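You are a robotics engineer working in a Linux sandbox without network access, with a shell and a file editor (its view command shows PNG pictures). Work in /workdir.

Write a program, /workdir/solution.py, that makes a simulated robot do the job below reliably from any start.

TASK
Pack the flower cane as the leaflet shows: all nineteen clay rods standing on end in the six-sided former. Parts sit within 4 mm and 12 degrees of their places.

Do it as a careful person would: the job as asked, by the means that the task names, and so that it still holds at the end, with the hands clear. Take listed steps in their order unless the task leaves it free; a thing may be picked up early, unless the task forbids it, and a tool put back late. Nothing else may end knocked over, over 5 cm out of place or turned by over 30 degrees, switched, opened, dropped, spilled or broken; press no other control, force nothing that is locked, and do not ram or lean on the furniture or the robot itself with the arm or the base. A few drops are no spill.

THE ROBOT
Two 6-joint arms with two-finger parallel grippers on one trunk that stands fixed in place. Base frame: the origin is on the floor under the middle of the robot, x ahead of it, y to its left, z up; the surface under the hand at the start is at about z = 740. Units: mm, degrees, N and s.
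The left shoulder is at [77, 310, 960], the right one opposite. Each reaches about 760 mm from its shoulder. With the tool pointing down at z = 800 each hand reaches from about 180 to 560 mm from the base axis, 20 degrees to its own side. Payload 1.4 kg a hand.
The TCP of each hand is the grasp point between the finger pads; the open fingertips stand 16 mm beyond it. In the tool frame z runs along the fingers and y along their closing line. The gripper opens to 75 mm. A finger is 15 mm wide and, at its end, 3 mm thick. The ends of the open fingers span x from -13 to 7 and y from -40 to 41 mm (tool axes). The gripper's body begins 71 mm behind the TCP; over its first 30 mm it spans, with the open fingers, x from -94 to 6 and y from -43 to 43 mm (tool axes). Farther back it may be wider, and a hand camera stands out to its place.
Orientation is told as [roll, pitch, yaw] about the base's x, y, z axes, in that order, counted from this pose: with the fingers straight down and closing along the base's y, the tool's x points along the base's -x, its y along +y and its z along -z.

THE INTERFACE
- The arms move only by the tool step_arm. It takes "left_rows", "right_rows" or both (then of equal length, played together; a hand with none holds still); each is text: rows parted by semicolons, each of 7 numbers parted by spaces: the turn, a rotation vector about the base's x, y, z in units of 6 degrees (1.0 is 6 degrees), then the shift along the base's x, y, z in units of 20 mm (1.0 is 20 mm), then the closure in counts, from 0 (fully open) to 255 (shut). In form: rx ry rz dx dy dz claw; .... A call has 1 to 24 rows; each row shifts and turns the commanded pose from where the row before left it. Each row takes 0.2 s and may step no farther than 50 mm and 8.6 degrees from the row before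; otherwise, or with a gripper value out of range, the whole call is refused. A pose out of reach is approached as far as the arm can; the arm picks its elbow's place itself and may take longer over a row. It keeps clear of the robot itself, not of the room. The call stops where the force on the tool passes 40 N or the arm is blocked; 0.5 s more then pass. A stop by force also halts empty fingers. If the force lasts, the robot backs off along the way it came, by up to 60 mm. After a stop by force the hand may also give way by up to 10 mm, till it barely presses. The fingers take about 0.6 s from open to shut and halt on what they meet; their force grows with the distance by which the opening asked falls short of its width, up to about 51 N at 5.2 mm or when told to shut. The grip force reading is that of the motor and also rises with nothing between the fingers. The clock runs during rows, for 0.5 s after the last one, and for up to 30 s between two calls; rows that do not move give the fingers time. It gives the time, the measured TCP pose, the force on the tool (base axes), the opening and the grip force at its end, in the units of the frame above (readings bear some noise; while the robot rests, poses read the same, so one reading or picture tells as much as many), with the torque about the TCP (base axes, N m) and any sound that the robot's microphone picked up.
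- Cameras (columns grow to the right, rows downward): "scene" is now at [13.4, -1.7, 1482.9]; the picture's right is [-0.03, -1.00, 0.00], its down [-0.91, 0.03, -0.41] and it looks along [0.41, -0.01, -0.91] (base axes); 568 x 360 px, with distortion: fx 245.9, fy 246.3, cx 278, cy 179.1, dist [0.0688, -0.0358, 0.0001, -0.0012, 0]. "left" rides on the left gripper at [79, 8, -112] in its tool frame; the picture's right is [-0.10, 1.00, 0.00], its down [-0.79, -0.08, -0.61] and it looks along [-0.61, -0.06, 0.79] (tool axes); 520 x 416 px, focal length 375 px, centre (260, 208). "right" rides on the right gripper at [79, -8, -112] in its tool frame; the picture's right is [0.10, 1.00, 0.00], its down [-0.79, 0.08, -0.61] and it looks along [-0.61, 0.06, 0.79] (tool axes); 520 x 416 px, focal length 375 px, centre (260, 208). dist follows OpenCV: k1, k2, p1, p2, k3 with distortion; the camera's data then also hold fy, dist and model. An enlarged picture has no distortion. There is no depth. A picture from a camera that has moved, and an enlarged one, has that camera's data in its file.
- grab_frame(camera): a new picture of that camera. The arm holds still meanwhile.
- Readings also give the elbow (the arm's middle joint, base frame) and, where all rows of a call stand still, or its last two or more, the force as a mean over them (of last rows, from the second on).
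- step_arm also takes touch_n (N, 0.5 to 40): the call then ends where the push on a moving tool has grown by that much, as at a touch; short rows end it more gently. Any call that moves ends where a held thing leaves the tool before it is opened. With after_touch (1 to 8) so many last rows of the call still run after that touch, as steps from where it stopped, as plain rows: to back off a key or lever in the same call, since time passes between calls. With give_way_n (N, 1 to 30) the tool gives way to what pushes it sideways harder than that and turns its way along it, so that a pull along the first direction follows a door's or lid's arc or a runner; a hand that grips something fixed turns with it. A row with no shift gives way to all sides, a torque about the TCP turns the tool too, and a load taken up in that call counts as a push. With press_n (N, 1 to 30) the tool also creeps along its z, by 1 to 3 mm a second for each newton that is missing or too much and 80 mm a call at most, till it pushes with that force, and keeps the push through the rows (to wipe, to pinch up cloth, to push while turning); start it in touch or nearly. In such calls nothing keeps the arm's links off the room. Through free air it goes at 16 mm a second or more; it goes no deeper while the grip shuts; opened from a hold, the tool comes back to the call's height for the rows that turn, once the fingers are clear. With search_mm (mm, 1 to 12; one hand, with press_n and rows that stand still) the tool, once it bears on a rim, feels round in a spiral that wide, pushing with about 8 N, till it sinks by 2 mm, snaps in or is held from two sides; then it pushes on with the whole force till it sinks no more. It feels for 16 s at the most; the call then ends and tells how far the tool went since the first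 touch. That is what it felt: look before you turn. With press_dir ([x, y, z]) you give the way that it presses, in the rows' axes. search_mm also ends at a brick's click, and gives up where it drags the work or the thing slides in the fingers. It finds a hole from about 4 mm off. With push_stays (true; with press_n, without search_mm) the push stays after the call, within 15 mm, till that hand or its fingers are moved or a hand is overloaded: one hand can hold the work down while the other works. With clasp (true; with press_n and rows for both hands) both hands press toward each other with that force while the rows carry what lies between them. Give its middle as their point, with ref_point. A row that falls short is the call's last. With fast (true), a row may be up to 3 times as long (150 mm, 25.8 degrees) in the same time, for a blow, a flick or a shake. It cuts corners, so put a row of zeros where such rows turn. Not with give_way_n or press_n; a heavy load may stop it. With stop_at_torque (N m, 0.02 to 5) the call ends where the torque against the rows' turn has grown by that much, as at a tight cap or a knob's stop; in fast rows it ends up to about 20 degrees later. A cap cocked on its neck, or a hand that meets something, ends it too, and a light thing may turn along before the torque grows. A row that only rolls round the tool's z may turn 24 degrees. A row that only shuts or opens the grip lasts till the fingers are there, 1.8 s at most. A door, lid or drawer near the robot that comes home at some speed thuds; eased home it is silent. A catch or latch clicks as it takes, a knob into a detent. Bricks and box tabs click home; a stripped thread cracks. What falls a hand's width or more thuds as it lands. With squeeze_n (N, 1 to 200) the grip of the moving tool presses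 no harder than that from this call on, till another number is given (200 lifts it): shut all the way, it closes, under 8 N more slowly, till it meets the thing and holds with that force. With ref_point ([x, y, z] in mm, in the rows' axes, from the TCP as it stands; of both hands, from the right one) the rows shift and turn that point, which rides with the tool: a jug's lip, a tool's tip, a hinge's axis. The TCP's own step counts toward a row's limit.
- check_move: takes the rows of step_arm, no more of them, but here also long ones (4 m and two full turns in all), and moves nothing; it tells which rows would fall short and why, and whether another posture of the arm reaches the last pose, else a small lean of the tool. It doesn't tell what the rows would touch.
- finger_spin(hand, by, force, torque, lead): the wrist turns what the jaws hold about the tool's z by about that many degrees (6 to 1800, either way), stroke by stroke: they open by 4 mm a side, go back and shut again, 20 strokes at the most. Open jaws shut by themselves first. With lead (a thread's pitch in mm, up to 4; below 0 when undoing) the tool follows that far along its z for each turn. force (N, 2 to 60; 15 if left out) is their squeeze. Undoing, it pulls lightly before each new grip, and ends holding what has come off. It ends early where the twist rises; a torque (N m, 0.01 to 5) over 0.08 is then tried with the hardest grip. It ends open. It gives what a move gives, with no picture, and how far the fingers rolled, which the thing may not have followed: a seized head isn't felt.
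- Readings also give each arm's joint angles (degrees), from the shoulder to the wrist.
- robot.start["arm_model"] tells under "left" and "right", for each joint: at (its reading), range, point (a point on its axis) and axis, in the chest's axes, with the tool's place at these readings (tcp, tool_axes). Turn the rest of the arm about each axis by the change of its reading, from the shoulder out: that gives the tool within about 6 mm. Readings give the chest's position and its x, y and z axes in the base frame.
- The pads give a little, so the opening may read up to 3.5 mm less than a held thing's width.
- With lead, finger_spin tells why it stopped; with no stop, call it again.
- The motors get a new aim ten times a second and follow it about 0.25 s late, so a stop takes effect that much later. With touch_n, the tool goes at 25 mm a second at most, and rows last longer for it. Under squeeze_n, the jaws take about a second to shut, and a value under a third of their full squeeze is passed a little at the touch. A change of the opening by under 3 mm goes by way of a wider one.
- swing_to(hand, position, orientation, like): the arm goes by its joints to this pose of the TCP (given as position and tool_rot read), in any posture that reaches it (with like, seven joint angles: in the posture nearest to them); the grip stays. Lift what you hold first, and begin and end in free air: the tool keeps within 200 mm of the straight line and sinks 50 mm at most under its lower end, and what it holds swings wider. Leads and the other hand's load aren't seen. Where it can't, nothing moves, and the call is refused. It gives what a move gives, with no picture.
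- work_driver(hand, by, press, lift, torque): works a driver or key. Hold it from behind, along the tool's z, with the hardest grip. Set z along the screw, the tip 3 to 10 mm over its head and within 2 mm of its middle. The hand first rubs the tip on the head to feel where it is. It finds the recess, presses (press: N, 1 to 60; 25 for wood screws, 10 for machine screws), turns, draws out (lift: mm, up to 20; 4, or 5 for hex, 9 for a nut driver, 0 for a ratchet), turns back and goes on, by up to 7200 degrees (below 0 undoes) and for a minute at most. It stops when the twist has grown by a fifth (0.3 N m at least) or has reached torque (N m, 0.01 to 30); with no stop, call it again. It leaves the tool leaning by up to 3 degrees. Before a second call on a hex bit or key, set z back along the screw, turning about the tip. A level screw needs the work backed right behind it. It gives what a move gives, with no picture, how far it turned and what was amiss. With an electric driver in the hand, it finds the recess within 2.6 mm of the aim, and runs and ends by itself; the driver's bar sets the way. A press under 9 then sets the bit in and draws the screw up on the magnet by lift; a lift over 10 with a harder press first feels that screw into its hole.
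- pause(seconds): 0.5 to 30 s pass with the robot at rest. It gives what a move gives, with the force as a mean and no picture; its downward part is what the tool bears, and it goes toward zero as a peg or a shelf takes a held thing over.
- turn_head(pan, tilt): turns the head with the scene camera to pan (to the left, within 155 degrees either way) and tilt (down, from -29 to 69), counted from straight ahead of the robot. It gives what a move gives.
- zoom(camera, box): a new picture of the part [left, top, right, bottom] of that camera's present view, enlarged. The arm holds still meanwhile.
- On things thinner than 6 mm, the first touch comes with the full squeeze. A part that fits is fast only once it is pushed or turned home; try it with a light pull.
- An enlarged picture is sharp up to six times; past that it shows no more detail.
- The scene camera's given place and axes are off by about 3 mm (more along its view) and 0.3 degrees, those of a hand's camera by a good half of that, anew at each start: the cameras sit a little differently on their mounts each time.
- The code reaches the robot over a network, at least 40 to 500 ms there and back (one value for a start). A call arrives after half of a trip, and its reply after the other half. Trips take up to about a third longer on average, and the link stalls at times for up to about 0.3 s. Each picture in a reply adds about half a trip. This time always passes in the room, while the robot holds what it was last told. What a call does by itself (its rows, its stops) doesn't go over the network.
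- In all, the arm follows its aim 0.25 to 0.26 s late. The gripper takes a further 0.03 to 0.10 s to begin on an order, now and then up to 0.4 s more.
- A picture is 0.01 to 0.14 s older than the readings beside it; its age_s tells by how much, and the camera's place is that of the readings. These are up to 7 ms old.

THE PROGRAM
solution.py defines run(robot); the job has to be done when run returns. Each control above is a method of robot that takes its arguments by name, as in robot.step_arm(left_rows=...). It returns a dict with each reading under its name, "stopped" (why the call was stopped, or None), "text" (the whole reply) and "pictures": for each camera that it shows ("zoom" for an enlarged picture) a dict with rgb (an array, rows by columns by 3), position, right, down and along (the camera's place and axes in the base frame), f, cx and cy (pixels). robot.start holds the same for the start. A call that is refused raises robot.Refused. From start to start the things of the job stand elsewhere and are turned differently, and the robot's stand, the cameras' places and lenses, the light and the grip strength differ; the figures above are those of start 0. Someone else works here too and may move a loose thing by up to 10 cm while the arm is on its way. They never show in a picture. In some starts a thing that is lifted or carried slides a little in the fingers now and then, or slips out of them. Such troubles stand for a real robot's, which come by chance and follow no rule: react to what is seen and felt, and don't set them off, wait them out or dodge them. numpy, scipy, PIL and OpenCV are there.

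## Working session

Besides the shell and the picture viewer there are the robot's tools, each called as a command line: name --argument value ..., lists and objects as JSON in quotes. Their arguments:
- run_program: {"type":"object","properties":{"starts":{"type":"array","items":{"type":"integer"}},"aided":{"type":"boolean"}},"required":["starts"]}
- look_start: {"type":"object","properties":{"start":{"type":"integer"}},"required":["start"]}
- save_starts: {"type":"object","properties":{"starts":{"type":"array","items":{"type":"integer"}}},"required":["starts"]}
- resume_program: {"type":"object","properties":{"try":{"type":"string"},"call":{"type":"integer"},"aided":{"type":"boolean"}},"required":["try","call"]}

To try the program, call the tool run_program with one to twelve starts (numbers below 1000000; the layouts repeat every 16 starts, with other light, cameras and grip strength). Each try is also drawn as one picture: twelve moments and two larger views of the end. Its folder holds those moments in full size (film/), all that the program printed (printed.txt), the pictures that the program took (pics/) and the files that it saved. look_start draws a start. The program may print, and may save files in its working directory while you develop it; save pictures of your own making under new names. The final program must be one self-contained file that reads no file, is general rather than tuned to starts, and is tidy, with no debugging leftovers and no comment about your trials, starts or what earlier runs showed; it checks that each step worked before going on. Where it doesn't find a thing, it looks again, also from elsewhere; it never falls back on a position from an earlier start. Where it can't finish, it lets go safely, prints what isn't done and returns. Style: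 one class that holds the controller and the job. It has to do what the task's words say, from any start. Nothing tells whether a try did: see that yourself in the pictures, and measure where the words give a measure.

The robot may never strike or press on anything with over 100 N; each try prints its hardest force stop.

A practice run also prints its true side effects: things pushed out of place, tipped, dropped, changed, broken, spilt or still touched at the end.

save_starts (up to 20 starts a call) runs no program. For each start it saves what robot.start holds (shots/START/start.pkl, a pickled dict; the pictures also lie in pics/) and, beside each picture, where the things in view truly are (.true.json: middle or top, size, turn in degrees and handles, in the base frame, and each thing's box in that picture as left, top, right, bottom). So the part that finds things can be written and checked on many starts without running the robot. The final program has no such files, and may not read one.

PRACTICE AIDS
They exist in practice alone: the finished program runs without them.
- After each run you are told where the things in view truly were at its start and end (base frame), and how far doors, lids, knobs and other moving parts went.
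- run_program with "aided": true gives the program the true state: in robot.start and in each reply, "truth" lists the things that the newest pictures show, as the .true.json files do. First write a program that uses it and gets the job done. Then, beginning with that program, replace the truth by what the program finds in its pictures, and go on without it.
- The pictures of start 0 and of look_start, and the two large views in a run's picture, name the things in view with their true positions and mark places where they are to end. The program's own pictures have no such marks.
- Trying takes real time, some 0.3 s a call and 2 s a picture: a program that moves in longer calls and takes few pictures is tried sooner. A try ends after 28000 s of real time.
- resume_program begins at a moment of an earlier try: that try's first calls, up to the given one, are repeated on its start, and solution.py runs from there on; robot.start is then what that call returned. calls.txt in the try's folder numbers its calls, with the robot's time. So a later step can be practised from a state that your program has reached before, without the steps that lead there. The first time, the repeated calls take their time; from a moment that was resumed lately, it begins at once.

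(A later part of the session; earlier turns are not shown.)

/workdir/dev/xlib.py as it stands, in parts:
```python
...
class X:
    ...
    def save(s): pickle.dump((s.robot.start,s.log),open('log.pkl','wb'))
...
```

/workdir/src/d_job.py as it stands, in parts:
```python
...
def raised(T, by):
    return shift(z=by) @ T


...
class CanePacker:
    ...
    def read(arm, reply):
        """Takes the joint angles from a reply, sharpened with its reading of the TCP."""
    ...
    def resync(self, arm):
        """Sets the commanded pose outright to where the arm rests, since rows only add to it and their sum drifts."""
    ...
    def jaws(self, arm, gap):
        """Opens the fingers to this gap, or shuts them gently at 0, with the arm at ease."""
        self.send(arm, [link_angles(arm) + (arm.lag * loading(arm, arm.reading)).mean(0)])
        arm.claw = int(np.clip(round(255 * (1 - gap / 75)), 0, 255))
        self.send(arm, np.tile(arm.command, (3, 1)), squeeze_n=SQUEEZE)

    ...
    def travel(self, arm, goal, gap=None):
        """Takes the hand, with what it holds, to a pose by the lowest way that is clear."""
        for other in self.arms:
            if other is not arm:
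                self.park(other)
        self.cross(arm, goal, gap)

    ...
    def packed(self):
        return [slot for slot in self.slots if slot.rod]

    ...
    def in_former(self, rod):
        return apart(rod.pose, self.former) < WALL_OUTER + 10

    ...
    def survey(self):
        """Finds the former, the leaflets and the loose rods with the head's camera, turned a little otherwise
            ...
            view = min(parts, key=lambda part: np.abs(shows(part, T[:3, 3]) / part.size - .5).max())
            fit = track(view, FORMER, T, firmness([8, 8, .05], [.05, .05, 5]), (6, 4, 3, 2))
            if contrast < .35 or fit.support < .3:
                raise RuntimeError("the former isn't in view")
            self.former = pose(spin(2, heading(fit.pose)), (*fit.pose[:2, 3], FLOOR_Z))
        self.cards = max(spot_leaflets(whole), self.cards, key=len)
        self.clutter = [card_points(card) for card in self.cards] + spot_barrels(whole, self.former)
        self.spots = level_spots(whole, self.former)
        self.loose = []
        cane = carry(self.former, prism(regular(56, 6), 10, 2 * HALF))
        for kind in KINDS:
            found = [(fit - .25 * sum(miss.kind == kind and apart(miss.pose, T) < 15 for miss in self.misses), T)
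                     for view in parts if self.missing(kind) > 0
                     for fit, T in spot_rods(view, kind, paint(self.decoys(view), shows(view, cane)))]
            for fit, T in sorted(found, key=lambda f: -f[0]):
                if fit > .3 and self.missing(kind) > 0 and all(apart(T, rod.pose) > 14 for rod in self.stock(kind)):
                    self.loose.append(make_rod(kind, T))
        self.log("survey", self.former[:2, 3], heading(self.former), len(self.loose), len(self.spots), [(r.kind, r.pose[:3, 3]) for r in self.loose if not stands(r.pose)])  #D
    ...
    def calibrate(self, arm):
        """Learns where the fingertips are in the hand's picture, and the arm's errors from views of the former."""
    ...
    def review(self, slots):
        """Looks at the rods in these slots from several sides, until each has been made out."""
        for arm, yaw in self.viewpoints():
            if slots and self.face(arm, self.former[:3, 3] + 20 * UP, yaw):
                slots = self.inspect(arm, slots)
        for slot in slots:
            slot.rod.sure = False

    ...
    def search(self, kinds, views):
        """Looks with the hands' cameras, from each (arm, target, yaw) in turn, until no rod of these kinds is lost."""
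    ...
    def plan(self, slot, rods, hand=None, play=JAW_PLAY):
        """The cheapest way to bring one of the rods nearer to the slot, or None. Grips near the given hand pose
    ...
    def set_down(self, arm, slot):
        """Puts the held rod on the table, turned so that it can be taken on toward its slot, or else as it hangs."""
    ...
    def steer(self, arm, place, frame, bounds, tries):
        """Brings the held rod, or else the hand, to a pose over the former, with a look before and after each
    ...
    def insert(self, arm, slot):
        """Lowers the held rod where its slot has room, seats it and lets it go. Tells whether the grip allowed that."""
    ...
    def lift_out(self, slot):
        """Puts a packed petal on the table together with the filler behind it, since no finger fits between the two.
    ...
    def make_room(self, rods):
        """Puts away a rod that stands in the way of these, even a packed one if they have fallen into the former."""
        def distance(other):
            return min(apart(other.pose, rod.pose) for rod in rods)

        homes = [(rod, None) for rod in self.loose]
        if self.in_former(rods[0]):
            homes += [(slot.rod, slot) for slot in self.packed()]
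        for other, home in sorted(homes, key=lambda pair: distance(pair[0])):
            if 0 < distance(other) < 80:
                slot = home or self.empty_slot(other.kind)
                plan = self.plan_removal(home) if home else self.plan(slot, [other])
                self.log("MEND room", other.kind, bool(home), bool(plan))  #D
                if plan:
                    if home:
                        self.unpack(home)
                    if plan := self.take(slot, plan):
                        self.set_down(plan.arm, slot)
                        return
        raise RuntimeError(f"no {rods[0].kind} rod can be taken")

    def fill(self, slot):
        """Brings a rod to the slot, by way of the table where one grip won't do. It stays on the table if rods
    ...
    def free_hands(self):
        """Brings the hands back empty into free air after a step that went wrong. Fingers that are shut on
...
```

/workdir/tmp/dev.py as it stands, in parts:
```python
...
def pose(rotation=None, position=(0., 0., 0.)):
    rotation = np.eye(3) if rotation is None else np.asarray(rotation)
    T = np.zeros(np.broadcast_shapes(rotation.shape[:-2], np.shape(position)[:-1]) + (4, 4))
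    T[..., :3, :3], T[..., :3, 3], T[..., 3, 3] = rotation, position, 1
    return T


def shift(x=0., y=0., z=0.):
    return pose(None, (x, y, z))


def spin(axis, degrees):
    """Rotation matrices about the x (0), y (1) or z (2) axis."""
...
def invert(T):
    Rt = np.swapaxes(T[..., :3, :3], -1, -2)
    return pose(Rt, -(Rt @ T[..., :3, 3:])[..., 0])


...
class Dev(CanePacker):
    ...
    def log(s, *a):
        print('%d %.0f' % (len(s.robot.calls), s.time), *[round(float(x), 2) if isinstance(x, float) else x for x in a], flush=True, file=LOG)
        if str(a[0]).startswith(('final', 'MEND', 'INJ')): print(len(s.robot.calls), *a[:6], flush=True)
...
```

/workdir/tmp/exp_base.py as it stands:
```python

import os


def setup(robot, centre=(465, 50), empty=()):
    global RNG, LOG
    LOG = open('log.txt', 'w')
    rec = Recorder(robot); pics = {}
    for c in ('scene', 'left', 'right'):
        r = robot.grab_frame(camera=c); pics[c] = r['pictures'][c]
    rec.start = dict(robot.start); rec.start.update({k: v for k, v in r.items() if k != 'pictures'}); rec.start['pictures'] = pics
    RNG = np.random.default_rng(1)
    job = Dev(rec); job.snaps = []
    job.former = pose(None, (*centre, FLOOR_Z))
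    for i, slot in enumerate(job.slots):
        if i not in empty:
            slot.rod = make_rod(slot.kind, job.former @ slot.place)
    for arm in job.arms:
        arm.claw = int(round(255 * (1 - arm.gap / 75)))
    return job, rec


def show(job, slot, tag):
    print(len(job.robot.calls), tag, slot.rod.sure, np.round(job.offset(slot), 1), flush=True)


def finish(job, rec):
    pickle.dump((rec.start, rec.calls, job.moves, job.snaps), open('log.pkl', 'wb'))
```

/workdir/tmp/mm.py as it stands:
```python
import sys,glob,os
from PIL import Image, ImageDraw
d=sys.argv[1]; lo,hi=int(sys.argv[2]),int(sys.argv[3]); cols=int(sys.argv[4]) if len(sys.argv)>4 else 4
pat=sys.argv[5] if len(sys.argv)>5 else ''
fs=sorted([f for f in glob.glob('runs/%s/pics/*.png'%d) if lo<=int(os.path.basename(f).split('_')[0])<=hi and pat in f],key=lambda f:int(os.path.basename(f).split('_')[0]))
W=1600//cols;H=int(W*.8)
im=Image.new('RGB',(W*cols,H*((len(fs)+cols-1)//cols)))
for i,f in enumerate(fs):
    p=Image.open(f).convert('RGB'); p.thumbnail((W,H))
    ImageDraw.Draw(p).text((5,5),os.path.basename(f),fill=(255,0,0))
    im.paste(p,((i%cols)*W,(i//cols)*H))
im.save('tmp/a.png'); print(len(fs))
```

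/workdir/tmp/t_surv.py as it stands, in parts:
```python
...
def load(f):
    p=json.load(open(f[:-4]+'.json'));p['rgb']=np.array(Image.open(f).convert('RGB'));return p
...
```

```bash
cd /workdir; python - <<'E'
from PIL import Image, ImageDraw
import numpy as np, json
a=Image.open('runs/032_start318/pics/669_left.png').convert('RGB').crop((170,40,400,224)).resize((780,624),Image.BICUBIC)
b=Image.open('runs/033_start318/pics/674_zoom.png').convert('RGB').resize((780,624),Image.BICUBIC)
im=Image.new('RGB',(1560,624))
for i,p in enumerate((a,b)):
    im.paste(Image.fromarray(np.uint8(255*np.clip(np.array(p)/170,0,1)**.6)),(780*i,0))
im.save('tmp/a.png')
for f in('032_start318/pics/666_left','032_start318/pics/669_left','033_start318/pics/674_zoom'):
    j=json.load(open('runs/'+f+'.json')); print(j['position'],j['along'],j['right'])
E
```

```text
[398.9, 137.7, 901.2] [0.3278, -0.779, -0.5346] [0.9236, 0.3833, 0.0077]
[396.3, 135.9, 883.4] [0.3271, -0.7815, -0.5313] [0.9243, 0.3815, 0.008]
[398.1, 137.4, 883.5] [0.3325, -0.7779, -0.5333] [0.9229, 0.3848, 0.0142]
```

View /workdir/tmp/a.png

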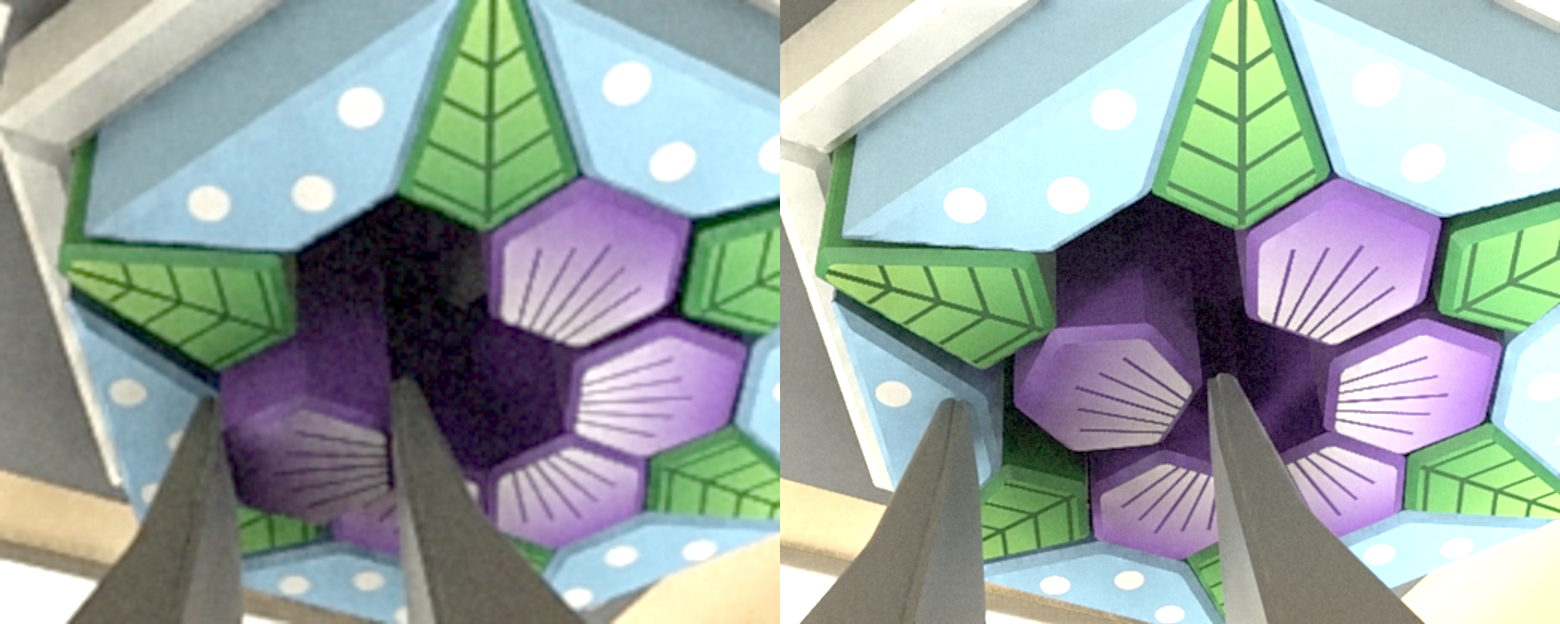

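```bash
cd /workdir; cat > tmp/t_ease.py <<'E'
import glob,pickle,numpy as np,re,sys
sys.path.insert(0,'tmp')
np.set_printoptions(precision=1,suppress=True,linewidth=200)
out=[]
for d in sorted(glob.glob('runs/02[3-7]_*')):
    try: start,calls,_,_=pickle.load(open(d+'/log.pkl','rb'))
    except Exception as e: continue
    L=open(d+'/log.txt').read().splitlines()
    for k,l in enumerate(L):
        if ' release ' in l:
            n=int(l.split()[0])
            name,kw,r=calls[n]
            if name!='step_arm': continue
            side='left' if 'left_rows' in kw else 'right'
            p0=np.array(calls[n-1][2][side+'_position']) if side+'_position' in calls[n-1][2] else None
            if p0 is None: continue
            p1=np.array(r[side+'_position']); p2=np.array(calls[n+1][2][side+'_position'])
            m=[x for x in L[k:k+8] if ' placed ' in x]
            if not m: continue
            w=m[0].split(); kind=w[3]; ang=np.radians(float(w[4])); res=np.array(re.search(r'\[(.*?)\]',m[0]).group(1).split(),float)
            rel=np.array(re.search(r'\[(.*?)\]',l).group(1).split(),float)
            R=np.array([[np.cos(ang),np.sin(ang),0],[-np.sin(ang),np.cos(ang),0],[0,0,1]])
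            out.append((kind,R@(p1-p0),R@(p2-p0),res,rel,d[-8:],n))
for kind in('filler','leaf','petal','centre'):
    o=[x for x in out if x[0]==kind]
    a=np.array([x[1] for x in o]); b=np.array([x[2] for x in o])
    print(kind,len(o),'ease mean',a.mean(0),'sd',a.std(0),'after open',b.mean(0),b.std(0),'pct inward',np.percentile(-b[:,0],[50,90,97,100]))
    for x in sorted(o,key=lambda x:x[2][0])[:6]: print('   ',x[1],x[2],'rel',x[4][:3],'res',x[3],x[5],x[6])
E
python tmp/t_ease.py
```

```text
/workdir/tmp/t_ease.py:27: RuntimeWarning: Mean of empty slice.
  print(kind,len(o),'ease mean',a.mean(0),'sd',a.std(0),'after open',b.mean(0),b.std(0),'pct inward',np.percentile(-b[:,0],[50,90,97,100]))
numpy/_core/_methods.py:144: RuntimeWarning: invalid value encountered in scalar divide
  ret = ret.dtype.type(ret / rcount)
numpy/_core/_methods.py:222: RuntimeWarning: Degrees of freedom <= 0 for slice
  ret = _var(a, axis=axis, dtype=dtype, out=out, ddof=ddof,
numpy/_core/_methods.py:180: RuntimeWarning: invalid value encountered in divide
  arrmean = um.true_divide(arrmean, div, out=arrmean,
numpy/_core/_methods.py:214: RuntimeWarning: invalid value encountered in scalar divide
  ret = ret.dtype.type(ret / rcount)
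Traceback (most recent call last):
  File "/workdir/tmp/t_ease.py", line 27, in <module>
    print(kind,len(o),'ease mean',a.mean(0),'sd',a.std(0),'after open',b.mean(0),b.std(0),'pct inward',np.percentile(-b[:,0],[50,90,97,100]))
                                                                                                                      ~^^^^^
IndexError: too many indices for array: array is 1-dimensional, but 2 were indexed
```

```bash
cd /workdir; grep -A5 " release " runs/027_start235/log.txt | head -14 | cut -c1-160; python - <<'E'
import pickle
s,c,_,_=pickle.load(open('runs/027_start235/log.pkl','rb'))
print(len(c), [ (x[0],list(x[2])[:3]) for x in c[60:64]])
E
grep -n '"  placed\|"release\|"placed' src/d_job.py | cut -c1-260
```

```text
54 133   release [ 0.7  -0.21  0.9  -0.12 -0.23 -0.03] depth [10.84]
58 140   former 1 16 0.78 238 [ 0.21  0.1  -0.01  0.04  0.01 -0.01]
58 140   placed filler -30 0.93 110 [ 0.48 -0.28 -0.    0.    0.   -0.05] dz -0.2
58 140 plan filler 90 right [ 435.74 -280.3   763.  ] cost 4.8 width 14.4 play 15 False tilt -0
58 140   travel 2 2.0 [18.23 10.49]
61 149   fits filler [(0.97, -104)]
--
96 238   release [ 0.52 -0.02  0.54  0.03 -0.04  0.31] depth [11.49]
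100 245   former 1 15 0.94 310 [ 0.38 -0.29  0.14 -0.01  0.1  -0.04]
100 245   placed filler 90 0.95 116 [ 0.37  0.16  0.    0.    0.   -0.21] dz 0.0
100 245 plan filler 30 right [ 432.03 -335.51  763.  ] cost 0.0 width 14.4 play 15 True tilt -0
100 245   travel 2 2.0 [19.05 10.54]
102 251   fits filler [(0.95, -87)]
--
772 [('grab_frame', ['stopped', 'text', 'taken']), ('swing_to', ['stopped', 'text', 'time']), ('step_arm', ['stopped', 'text', 'time']), ('step_arm', ['stopped', 'text', 'time'])]
523:            if not rod.sure or np.abs(difference(rod.pose, was)[:2]).max() > .8 or (fit.visible >= 40 and fit.support < .5): self.log("  placed" if not rod.sure else "   other", slot.kind, round(heading(slot.place)), round(fit.support, 2), fit.count, diffe
```

```bash
cd /workdir; python - <<'E'
s=open('tmp/t_ease.py').read()
s=s.replace("p0=np.array(calls[n-1][2][side+'_position']) if side+'_position' in calls[n-1][2] else None","p0=next(np.array(c[2][side+'_position']) for c in calls[n-1::-1] if side+'_position' in c[2])")
open('tmp/t_ease.py','w').write(s)
E
python tmp/t_ease.py
```

```text
filler 149 ease mean [-0.3 -0.   0.1] sd [0.8 0.7 0.3] after open [-0.4 -0.   0.1] [0.9 0.8 0.3] pct inward [0.5 1.4 1.7 2. ]
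    [-1.7 -1.4  0.3] [-2.  -1.6  0.4] rel [-0.4  0.2  0.3] res [-0.7  0.1  0.   0.   0.  -0.4] start206 99
    [-1.9  1.2  0.2] [-2.   1.4  0.3] rel [-1.1  1.5  1.8] res [-0.7  0.7 -0.   0.   0.  -1.4] start218 202
    [-1.8 -1.4  0.4] [-1.9 -1.5  0.5] rel [-0.5 -0.5  1.5] res [-1.5 -0.7  0.   0.   0.   0.3] start200 86
    [-0.5  0.4  0.1] [-1.8  0.8  0.2] rel [-0.5  0.4  2.1] res [-0.4  0.6  0.   0.   0.  -0.4] start200 240
    [-1.6 -0.6 -0.1] [-1.8 -0.6  0. ] rel [ 0.4 -0.3  0.9] res [ 0.6 -0.5  0.   0.   0.   0.1] start208 158
    [-1.6 -1.4  0.1] [-1.6 -1.4  0.1] rel [-0.5  0.   1. ] res [-0.7  0.1  0.   0.   0.   0. ] start218 158
leaf 140 ease mean [-0.6  0.1  0.1] sd [0.8 0.8 0.4] after open [-0.7  0.1  0.1] [0.9 1.  0.4] pct inward [0.7 1.7 2.  2.6]
    [-2.1  0.1 -0.6] [-2.6  0.2 -0.5] rel [-1.2  0.1  9.6] res [-1.2 -0.1  0.   0.   0.   0.2] start208 437
    [-1.8 -0.6  0.7] [-2.2 -0.6  0.8] rel [ 0.2  0.8 11.6] res [-0.1  0.6  0.   0.   0.  -0.6] start206 361
    [-2.   0.3  0.3] [-2.2  0.4  0.4] rel [ 0.2  0.8 12.3] res [-2.8 -0.7 -0.   0.   0.   0.1] start193 317
    [-2.   0.6  0.1] [-2.1  0.6  0.1] rel [-0.3  0.6  9.2] res [-0.7  0.6  0.   0.   0.   1. ] start224 402
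    [-1.7  0.7 -0.3] [-2.   0.9 -0.2] rel [ 0.1  0.5 10.1] res [-4.7  0.3  0.   0.   0.   5.5] start197 359
    [-1.6  0.7  0.3] [-2.   0.8  0.3] rel [-0.6 -0.8  8.4] res [-0.6 -0.7 -0.   0.   0.  -0.1] start197 465
petal 132 ease mean [-0.5  0.   0.1] sd [0.8 0.7 0.4] after open [-0.6  0.   0.2] [0.9 0.9 0.4] pct inward [0.7 1.7 2.2 2.4]
    [-1.7 -1.4  0.2] [-2.4 -1.9  0.5] rel [0.9 0.8 9.6] res [ 1.1 -0.2  0.   0.   0.   0.4] start216 723
    [-1.5 -1.2  0.4] [-2.3 -1.7  0.3] rel [ 0.9  0.3 10.1] res [ 0.8  0.4  0.   0.   0.  -0.2] start206 547
    [-2.2 -0.7  0. ] [-2.3 -0.3  0.2] rel [0.5 0.  9.6] res [ 1.  -1.2  0.   0.   0.   4.2] start224 683
    [-2.1  1.2  0.5] [-2.2  1.4  0.6] rel [1.  0.  9.5] res [0.9 0.5 0.  0.  0.  0.3] start216 518
    [-0.9  0.9  0.5] [-2.1  0.7  0.6] rel [ 1.2 -0.8 10.3] res [ 0.6 -0.9  0.   0.   0.  -0.4] start203 458
    [-2.   0.6  0.4] [-2.1  0.1  0.1] rel [1.4 1.  9.2] res [0.9 0.1 0.  0.  0.  0.3] start238 621
centre 21 ease mean [ 0.2 -0.1  0.3] sd [0.4 0.4 0.3] after open [ 0.2 -0.4  0.6] [0.8 1.  0.7] pct inward [-0.1  0.3  1.5  1.7]
    [0.5 0.  0.6] [-1.7 -3.7  2.4] rel [-0.8  0.1  9.8] res [  1.5   0.4   0.    0.    0.  -30.4] start197 715
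    [ 0.  -0.1  0.4] [-1.4 -2.4  1.3] rel [-1.3 -0.1  9.1] res [ -1.1   0.8   0.    0.    0.  -44.9] start224 711
    [-0.4 -0.1 -0.5] [-0.3  0.  -0.5] rel [-1.5  1.2  9.6] res [  1.2  -0.3   0.    0.    0.  -29.8] start229 692
    [-0.3 -1.1  0.7] [-0.2 -1.   0.8] rel [-0.4  0.1  9.2] res [ -0.1   0.4   0.    0.    0.  -45.3] start195 754
    [-0.1 -0.4  0.4] [-0.1 -0.4  0.4] rel [ 0.   0.3 11.4] res [ -0.3   0.4   0.    0.    0.  -45.1] start199 692
    [-0.1 -0.3  0.4] [-0.1 -0.3  0.4] rel [-0.1  0.8  5.7] res [  1.6  -0.2  -0.    0.    0.  -30.8] start236 808
```

```bash
cd /workdir; python - <<'E'
s=open('src/d_job.py').read()
def rep(a,b,n=1):
    global s
    assert s.count(a)==n,(s.count(a),a)
    s=s.replace(a,b)
rep('''                        self.set_down(plan.arm, slot)
                        return
        raise RuntimeError(f"no''','''                        self.set_down(plan.arm, slot)
                        return
                elif home and home.kind == "petal" and self.lift_out(home):
                    return
        raise RuntimeError(f"no''')
rep('''        self.loose = []
        cane =''','''        self.loose = [rod for rod in self.loose
                      if self.in_former(rod) and all(rod is not miss for miss in self.misses)]
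        cane =''')
open('src/d_job.py','w').write(s)
E
cat > tmp/exp4.py <<'E'


def run(robot):
    job, rec = setup(robot, empty=(14, 18))
    plain = job.insert
    drops = [DROP]
    def insert(arm, slot):
        if slot.kind != 'petal' or not drops: return plain(arm, slot)
        x, y, z, tilt = drops.pop()
        T = job.former @ slot.place @ shift(x, y, z) @ pose(spin(0, tilt))
        job.resync(arm)
        job.travel(arm, raised(T, 10) @ invert(arm.held.pose))
        job.steer(arm, T, T, (1, 1, 2, 2, 2, 2), 2)
        job.log('INJECT drop', x, y, z, tilt)
        job.jaws(arm, arm.gap + 12); job.jaws(arm, 0)
        raise RuntimeError('injected slip')
    job.insert = insert
    try:
        for arm in job.arms: job.resync(arm)
        job.free_hands(); job.survey()
        for arm in job.arms: job.calibrate(arm)
        job.review(job.packed())
        job.slots[15].mends = 3
        job.run()
        for s in job.packed()[12:]: show(job, s, s.kind)
    except BaseException:
        traceback.print_exc(file=__import__('sys').stdout)
    finish(job, rec)
E
python build.py 19 tmp/dev.py; cat tmp/dev.py tmp/exp_base.py tmp/exp4.py > solution.py; echo "DROP = (-8, -6, 44, 20)
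SETBACKS = 18" >> solution.py
```

```text
(no output)
```

resume_program --try "032_start318" --call 613

```text
start 318: the program ran to its end; ended at 1323 s after 18 calls; force stops 0; side effects: none; picture: runs/037_start318/film.png
truly, at the start (base frame, mm): petal rod middle [470.0, 224.0, 763.0], turned -102.0 degrees; petal rod middle [474.0, 281.0, 763.0], turned -105.0 degrees; petal rod middle [478.0, 338.0, 763.0], turned -104.0 degrees; petal rod middle [545.0, 220.0, 763.0], turned -84.0 degrees; petal rod middle [549.0, 276.0, 763.0], turned -101.0 degrees; petal rod middle [553.0, 333.0, 763.0], turned -97.0 degrees; leaf rod middle [482.0, 397.0, 763.0], turned -105.0 degrees; leaf rod middle [557.0, 392.0, 763.0], turned -96.0 degrees; leaf rod middle [486.0, 456.0, 763.0], turned -106.0 degrees; leaf rod middle [436.0, -248.0, 763.0], turned -78.0 degrees; leaf rod middle [511.0, -246.0, 763.0], turned -89.0 degrees; leaf rod middle [325.0, -302.0, 757.0], turned 72.0 degrees; filler rod middle [430.0, -75.0, 763.0], turned -100.0 degrees; filler rod middle [432.0, -132.0, 763.0], turned -83.0 degrees; filler rod middle [434.0, -189.0, 763.0], turned -95.0 degrees; filler rod middle [509.0, -73.0, 763.0], turned -91.0 degrees
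truly, at the end (base frame, mm): petal rod middle [450.0, 45.0, 765.0], turned -179.0 degrees; petal rod middle [483.0, 59.0, 765.0], turned 29.0 degrees; petal rod middle [483.0, 40.0, 765.0], turned -31.0 degrees; petal rod middle [466.0, 29.0, 765.0], turned -89.0 degrees; petal rod middle [465.0, 71.0, 765.0], turned 90.0 degrees; leaf rod middle [503.0, 50.0, 765.0], turned 0.0 degrees; leaf rod middle [485.0, 18.0, 765.0], turned -61.0 degrees; leaf rod middle [447.0, 17.0, 765.0], turned -120.0 degrees; leaf rod middle [427.0, 51.0, 765.0], turned -177.0 degrees; leaf rod middle [446.0, 83.0, 765.0], turned 120.0 degrees; leaf rod middle [485.0, 83.0, 765.0], turned 63.0 degrees; filler rod middle [498.0, 68.0, 765.0], turned 30.0 degrees; filler rod middle [468.0, 12.0, 765.0], turned -90.0 degrees; filler rod middle [434.0, 29.0, 765.0], turned -150.0 degrees; filler rod middle [432.0, 70.0, 765.0], turned 150.0 degrees; filler rod middle [464.0, 88.0, 765.0], turned 90.0 degrees
Traceback (most recent call last):
  File "solution.py", line 2276, in run
    for arm in job.arms: job.calibrate(arm)
                         ~~~~~~~~~~~~~^^^^^
  File "solution.py", line 1364, in calibrate
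    arm.gains = arm.gains * colour_gains(self.look(arm))
                                         ~~~~~~~~~^^^^^
  File "solution.py", line 2203, in look
    s.snapshot(); return super().look(*a, **k)
    ~~~~~~~~~~^^
  File "solution.py", line 2201, in snapshot
    s.snaps.append((len(s.robot.calls), pickle.dumps({k: v for k, v in s.__dict__.items() if k not in ('robot', 'snaps')})))
                                        ~~~~~~~~~~~~^^^^^^^^^^^^^^^^^^^^^^^^^^^^^^^^^^^^^^^^^^^^^^^^^^^^^^^^^^^^^^^^^^^^^^
AttributeError: Can't get local object 'run.<locals>.insert'
```

```bash
cd /workdir; sed -i 's/    job.insert = insert/    Dev.insert = staticmethod(insert)/' tmp/exp4.py; cat tmp/dev.py tmp/exp_base.py tmp/exp4.py > solution.py; echo "DROP = (-8, -6, 44, 20)
SETBACKS = 18" >> solution.py
```

```text
(no output)
```

resume_program --try "032_start318" --call 613

```text
start 318: the program ran to its end; ended at 3288 s after 1022 calls; force stops 0; side effects: none; picture: runs/038_start318/film.png
truly, at the start (base frame, mm): petal rod middle [470.0, 224.0, 763.0], turned -102.0 degrees; petal rod middle [474.0, 281.0, 763.0], turned -105.0 degrees; petal rod middle [478.0, 338.0, 763.0], turned -104.0 degrees; petal rod middle [545.0, 220.0, 763.0], turned -84.0 degrees; petal rod middle [549.0, 276.0, 763.0], turned -101.0 degrees; petal rod middle [553.0, 333.0, 763.0], turned -97.0 degrees; leaf rod middle [482.0, 397.0, 763.0], turned -105.0 degrees; leaf rod middle [557.0, 392.0, 763.0], turned -96.0 degrees; leaf rod middle [486.0, 456.0, 763.0], turned -106.0 degrees; leaf rod middle [436.0, -248.0, 763.0], turned -78.0 degrees; leaf rod middle [511.0, -246.0, 763.0], turned -89.0 degrees; leaf rod middle [325.0, -302.0, 757.0], turned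 72.0 degrees; filler rod middle [430.0, -75.0, 763.0], turned -100.0 degrees; filler rod middle [432.0, -132.0, 763.0], turned -83.0 degrees; filler rod middle [434.0, -189.0, 763.0], turned -95.0 degrees; filler rod middle [509.0, -73.0, 763.0], turned -91.0 degrees
truly, at the end (base frame, mm): petal rod middle [466.0, 51.0, 765.0], turned -88.0 degrees; petal rod middle [484.0, 60.0, 765.0], turned 30.0 degrees; petal rod middle [483.0, 40.0, 765.0], turned -26.0 degrees; petal rod middle [466.0, 29.0, 765.0], turned -90.0 degrees; petal rod middle [467.0, 71.0, 765.0], turned 91.0 degrees; petal rod middle [447.0, 40.0, 765.0], turned -150.0 degrees; leaf rod middle [503.0, 50.0, 765.0], turned 0.0 degrees; leaf rod middle [485.0, 18.0, 765.0], turned -61.0 degrees; leaf rod middle [448.0, 17.0, 765.0], turned -120.0 degrees; leaf rod middle [427.0, 51.0, 765.0], turned -175.0 degrees; leaf rod middle [449.0, 83.0, 765.0], turned 120.0 degrees; leaf rod middle [485.0, 83.0, 765.0], turned 63.0 degrees; filler rod middle [498.0, 69.0, 765.0], turned 30.0 degrees; filler rod middle [467.0, 12.0, 765.0], turned -90.0 degrees; filler rod middle [433.0, 28.0, 765.0], turned -150.0 degrees; filler rod middle [435.0, 72.0, 765.0], turned 150.0 degrees
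53 MEND lift out -150 [ -4.63  -3.11   0.     0.   -28.52] left cost 0.8
114 INJECT drop -8 -6 44 20
Setback: injected slip.
Setback: the petal rod doesn't go in.
Setback: the petal rod doesn't go in.
Setback: the petal rod doesn't go in.
Setback: the petal rod isn't where it was.
Setback: the petal rod doesn't go in.
818 MEND petal -90 [  0.26   1.88  -0.     0.   -10.3 ] left cost 1.0 gap 43.6
Setback: the petal rod isn't where it was.
Setback: a petal rod isn't found.
Not done: 1 x petal not packed; 1 x centre not packed.
1019 final [1.4  3.59 0.   0.   5.51] mends 1 setbacks 18
1019 petal True [ 1.4 -0.8  0.   0.   0.2]
1019 petal True [ 0.6 -1.9  0.   0.   0.8]
1019 petal True [ 0.6 -0.   0.   0.   0.6]
1019 petal True [0.9 1.1 0.  0.  0.3]
1019 petal True [0.8 0.2 0.  0.  4.5]
```

```bash
cd /workdir; cp tmp/solution_final_030.py solution.py; grep -v "former\|glide\|steer\|travel\|still held\|entered\| held " runs/038_start318/log.txt | awk '$1>=114' | cut -c1-140 | awk '{k=$3; c[k]++; if(c[k]<=9) print}' | head -50; python tmp/mm.py 038_start318 795 850 6 zoom
```

```text
114 1521 INJECT drop -8 -6 44 20
118 1526 TROUBLE injected slip
129 1536 survey [465.  50.] 0.0 2 48 [('centre', array([659.09, 481.14, 749.66]))]
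135 1550   stray petal 0.59 38 21 [457.39  33.35 755.84]
135 1550   overlap 6.77 True
145 1576   stray petal 0.55 35 54 [464.56  52.05 766.5 ]
145 1576   overlap 8.93 True
150 1586   stray petal 0.51 33 54 [463.45  50.09 768.24]
150 1586   overlap 8.02 True
156 1605   stray petal 0.33 35 38 [446.1   55.58 788.81]
156 1605   overlap 1.47 True
159 1611   stray petal 0.53 40 36 [458.8   37.67 766.18]
159 1611   overlap 8.3 True
159 1611 plan petal -150 left [553.21 327.66 763.  ] cost 1.3 width 19.9 play 15 True tilt 15
161 1621   fits petal [(0.8, -96)]
161 1621   rod 17 [-3.67 11.23 -0.08 -0.    0.   -6.02]
161 1621 plan petal -150 left [552.49 334.06 763.21] cost 1.6 width 19.9 play 15 True tilt 15
166 1632   grip 19.3 19.9
169 1636 insert cost 0.3 drop 8.7 room 2.0 [-2.4 -0.6] [ 2. -0.]
178 1651 insert cost 0.4 drop 8.1 room 2.0 [-2.4 -0.6] [ 2. -0.]
185 1660 insert cost 0.3 drop 8.8 room 2.0 [-2.4 -0.6] [ 2. -0.]
191 1666 insert cost 0.4 drop 8.3 room 2.0 [-2.4 -0.6] [ 2. -0.]
201 1682 insert cost 0.3 drop 9.0 room 2.0 [-2.4 -0.6] [ 2. -0.]
206 1688 insert cost 0.3 drop 9.0 room 2.0 [-2.4 -0.6] [ 2. -0.]
212 1694 insert cost 0.3 drop 8.0 room 2.0 [-2.4 -0.6] [ 2. -0.]
221 1705 insert cost 0.4 drop 8.5 room 2.0 [-2.4 -0.6] [ 2. -0.]
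230 1714 insert cost 0.3 drop 9.1 room 2.0 [-2.4 -0.6] [ 2. -0.]
275 1776 TROUBLE the petal rod doesn't go in
277 1778 set down [370. 280. 757.] 5.1 stands True lean 0.0
293 1800 survey [465.  50.] 0.0 2 45 [('centre', array([659.67, 481.61, 749.66]))]
299 1814   stray petal 0.57 34 36 [456.7   38.32 770.  ]
299 1814   overlap 7.59 True
302 1821   stray petal 0.42 37 36 [462.04  48.3  763.11]
302 1821   overlap 3.8 True
310 1844   stray petal 0.37 31 57 [463.9   30.83 785.63]
310 1844   overlap 7.61 True
315 1856   stray petal 0.43 49 54 [456.22  28.08 785.54]
315 1856   overlap 6.07 True
324 1882 plan petal -150 left [368.67 273.64 757.  ] cost 0.4 width 19.3 play 15 True tilt 5
326 1890   fits petal [(0.71, -114)]
326 1890   rod 15 [-3.59  6.7   1.88 -0.    0.    5.62]
326 1890 plan petal -150 left [366.15 278.81 758.51] cost 0.9 width 19.3 play 15 True tilt 5
334 1909   grip 19.6 19.3
427 2061 TROUBLE the petal rod doesn't go in
429 2063 set down [330. 240. 757.] 4.8 stands True lean 0.0
445 2086 survey [465.  50.] 0.0 2 42 [('centre', array([659.87, 481.88, 749.66]))]
481 2184 plan petal -150 left [329.55 235.75 757.  ] cost 3.4 width 19.3 play 15 True tilt 5
484 2195   fits petal [(0.74, -54)]
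484 2195   rod 14 [-4.39  5.51  2.65 -0.    0.    6.13]
484 2195 plan petal -150 left [326.47 239.96 759.09] cost 3.9 width 19.3 play 15 True tilt 5
13
```

View /workdir/tmp/a.png

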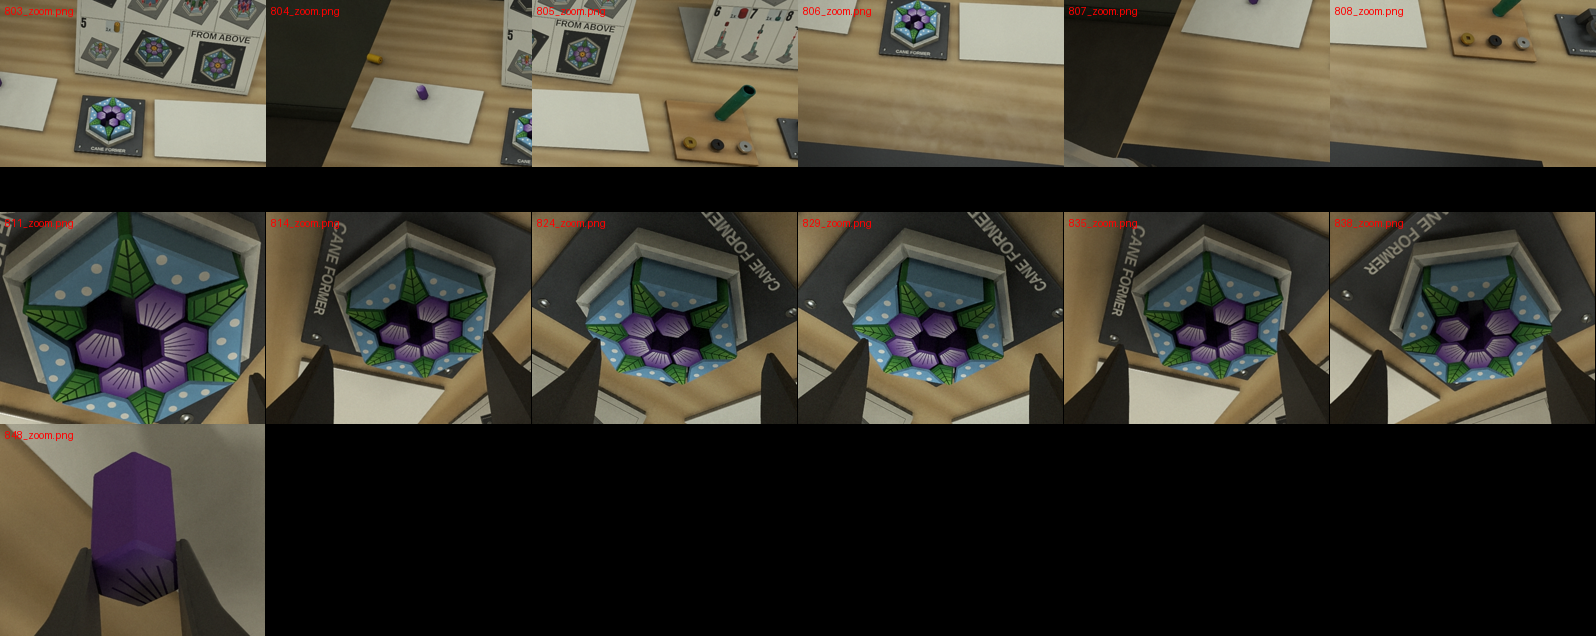

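```bash
cd /workdir && ls && ls src tmp | head -150 && wc -l src/* solution.py && cat build.py
```

```text
__pycache__
build.py
dev
pics
runs
shots
solution.py
src
src_015
src_020
src_022
src_023
src_024
src_027
src_028
src_032
src_mid
start0
tmp
src:
a_geo.py
b_vis.py
c_kin.py
d_job.py
z_dev.py

tmp:
B.pkl
a.png
b.png
before.py
cards_new.pkl
cards_old.pkl
chk.py
col.py
dev.py
e1.py
e2.py
e3.py
e4.py
e5.py
e6.py
e7.py
e8.py
e9.py
ed.py
exp1.py
exp2.py
exp3.py
exp4.py
exp_base.py
fin.py
final.py
fing.pkl
fitfing.py
fitformer.py
fitrods.py
fitshape.py
fitshape2.py
geo.py
hyst.pkl
k1.py
k2.py
k3.py
k4.py
k5.py
kin0.py
lint.py
m.png
m0.png
m1.png
m2.py
mm.py
mo.py
mont.py
o0.txt
o1.txt
o2.txt
ortho.py
p1.txt
p2.txt
pale.pkl
plot.py
probe_tail.py
px.pkl
s_centre.png
s_filler.png
s_leaf.png
s_petal.png
shape_centre.pkl
shape_filler.pkl
shape_leaf.pkl
shape_petal.pkl
sol.py
solution_020.py
solution_final_030.py
surv.txt
t.py
t2.py
t_a.py
t_acc.py
t_aim.py
t_bend.py
t_cards.py
t_cls.py
t_cog.py
t_col.py
t_col2.py
t_col3.py
t_cov.py
t_dbg.py
t_dbg2.py
t_drift.py
t_drop.py
t_e8.py
t_ease.py
t_hyst.py
t_insp.py
t_lag.py
t_lag2.py
t_lie.py
t_ly.py
t_mv.py
t_pack.py
t_pale.py
t_pale2.py
t_pale3.py
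t_plan.py
t_plan_b.py
t_play.py
t_probe.py
t_probe2.py
t_probe3.py
t_raw.py
t_rel.py
t_rel2.py
t_rip.py
t_room.py
t_round.py
t_scene.py
t_seat.py
t_slide.py
t_stray.py
t_surv.py
t_tau.py
t_true.py
t_x2.py
   321 src/a_geo.py
   468 src/b_vis.py
   198 src/c_kin.py
  1166 src/d_job.py
    70 src/z_dev.py
  2068 solution.py
  4291 total
import sys,re,os
src=''.join(open('src/%s.py'%n).read() for n in('a_geo','b_vis','c_kin','d_job'))
if sys.argv[1]=='final':
    out=''.join(l for l in src.splitlines(True) if not l.rstrip().endswith('#D'))
else:
    out=src+open('src/z_dev.py').read()+'\nLIMIT=%s\nINJECT=%s\nSALT=%s\n'%(sys.argv[1],os.environ.get('INJECT',0),os.environ.get('SALT',0))
open(sys.argv[2] if len(sys.argv)>2 else 'solution.py','w').write(out);compile(out,'s','exec')
```

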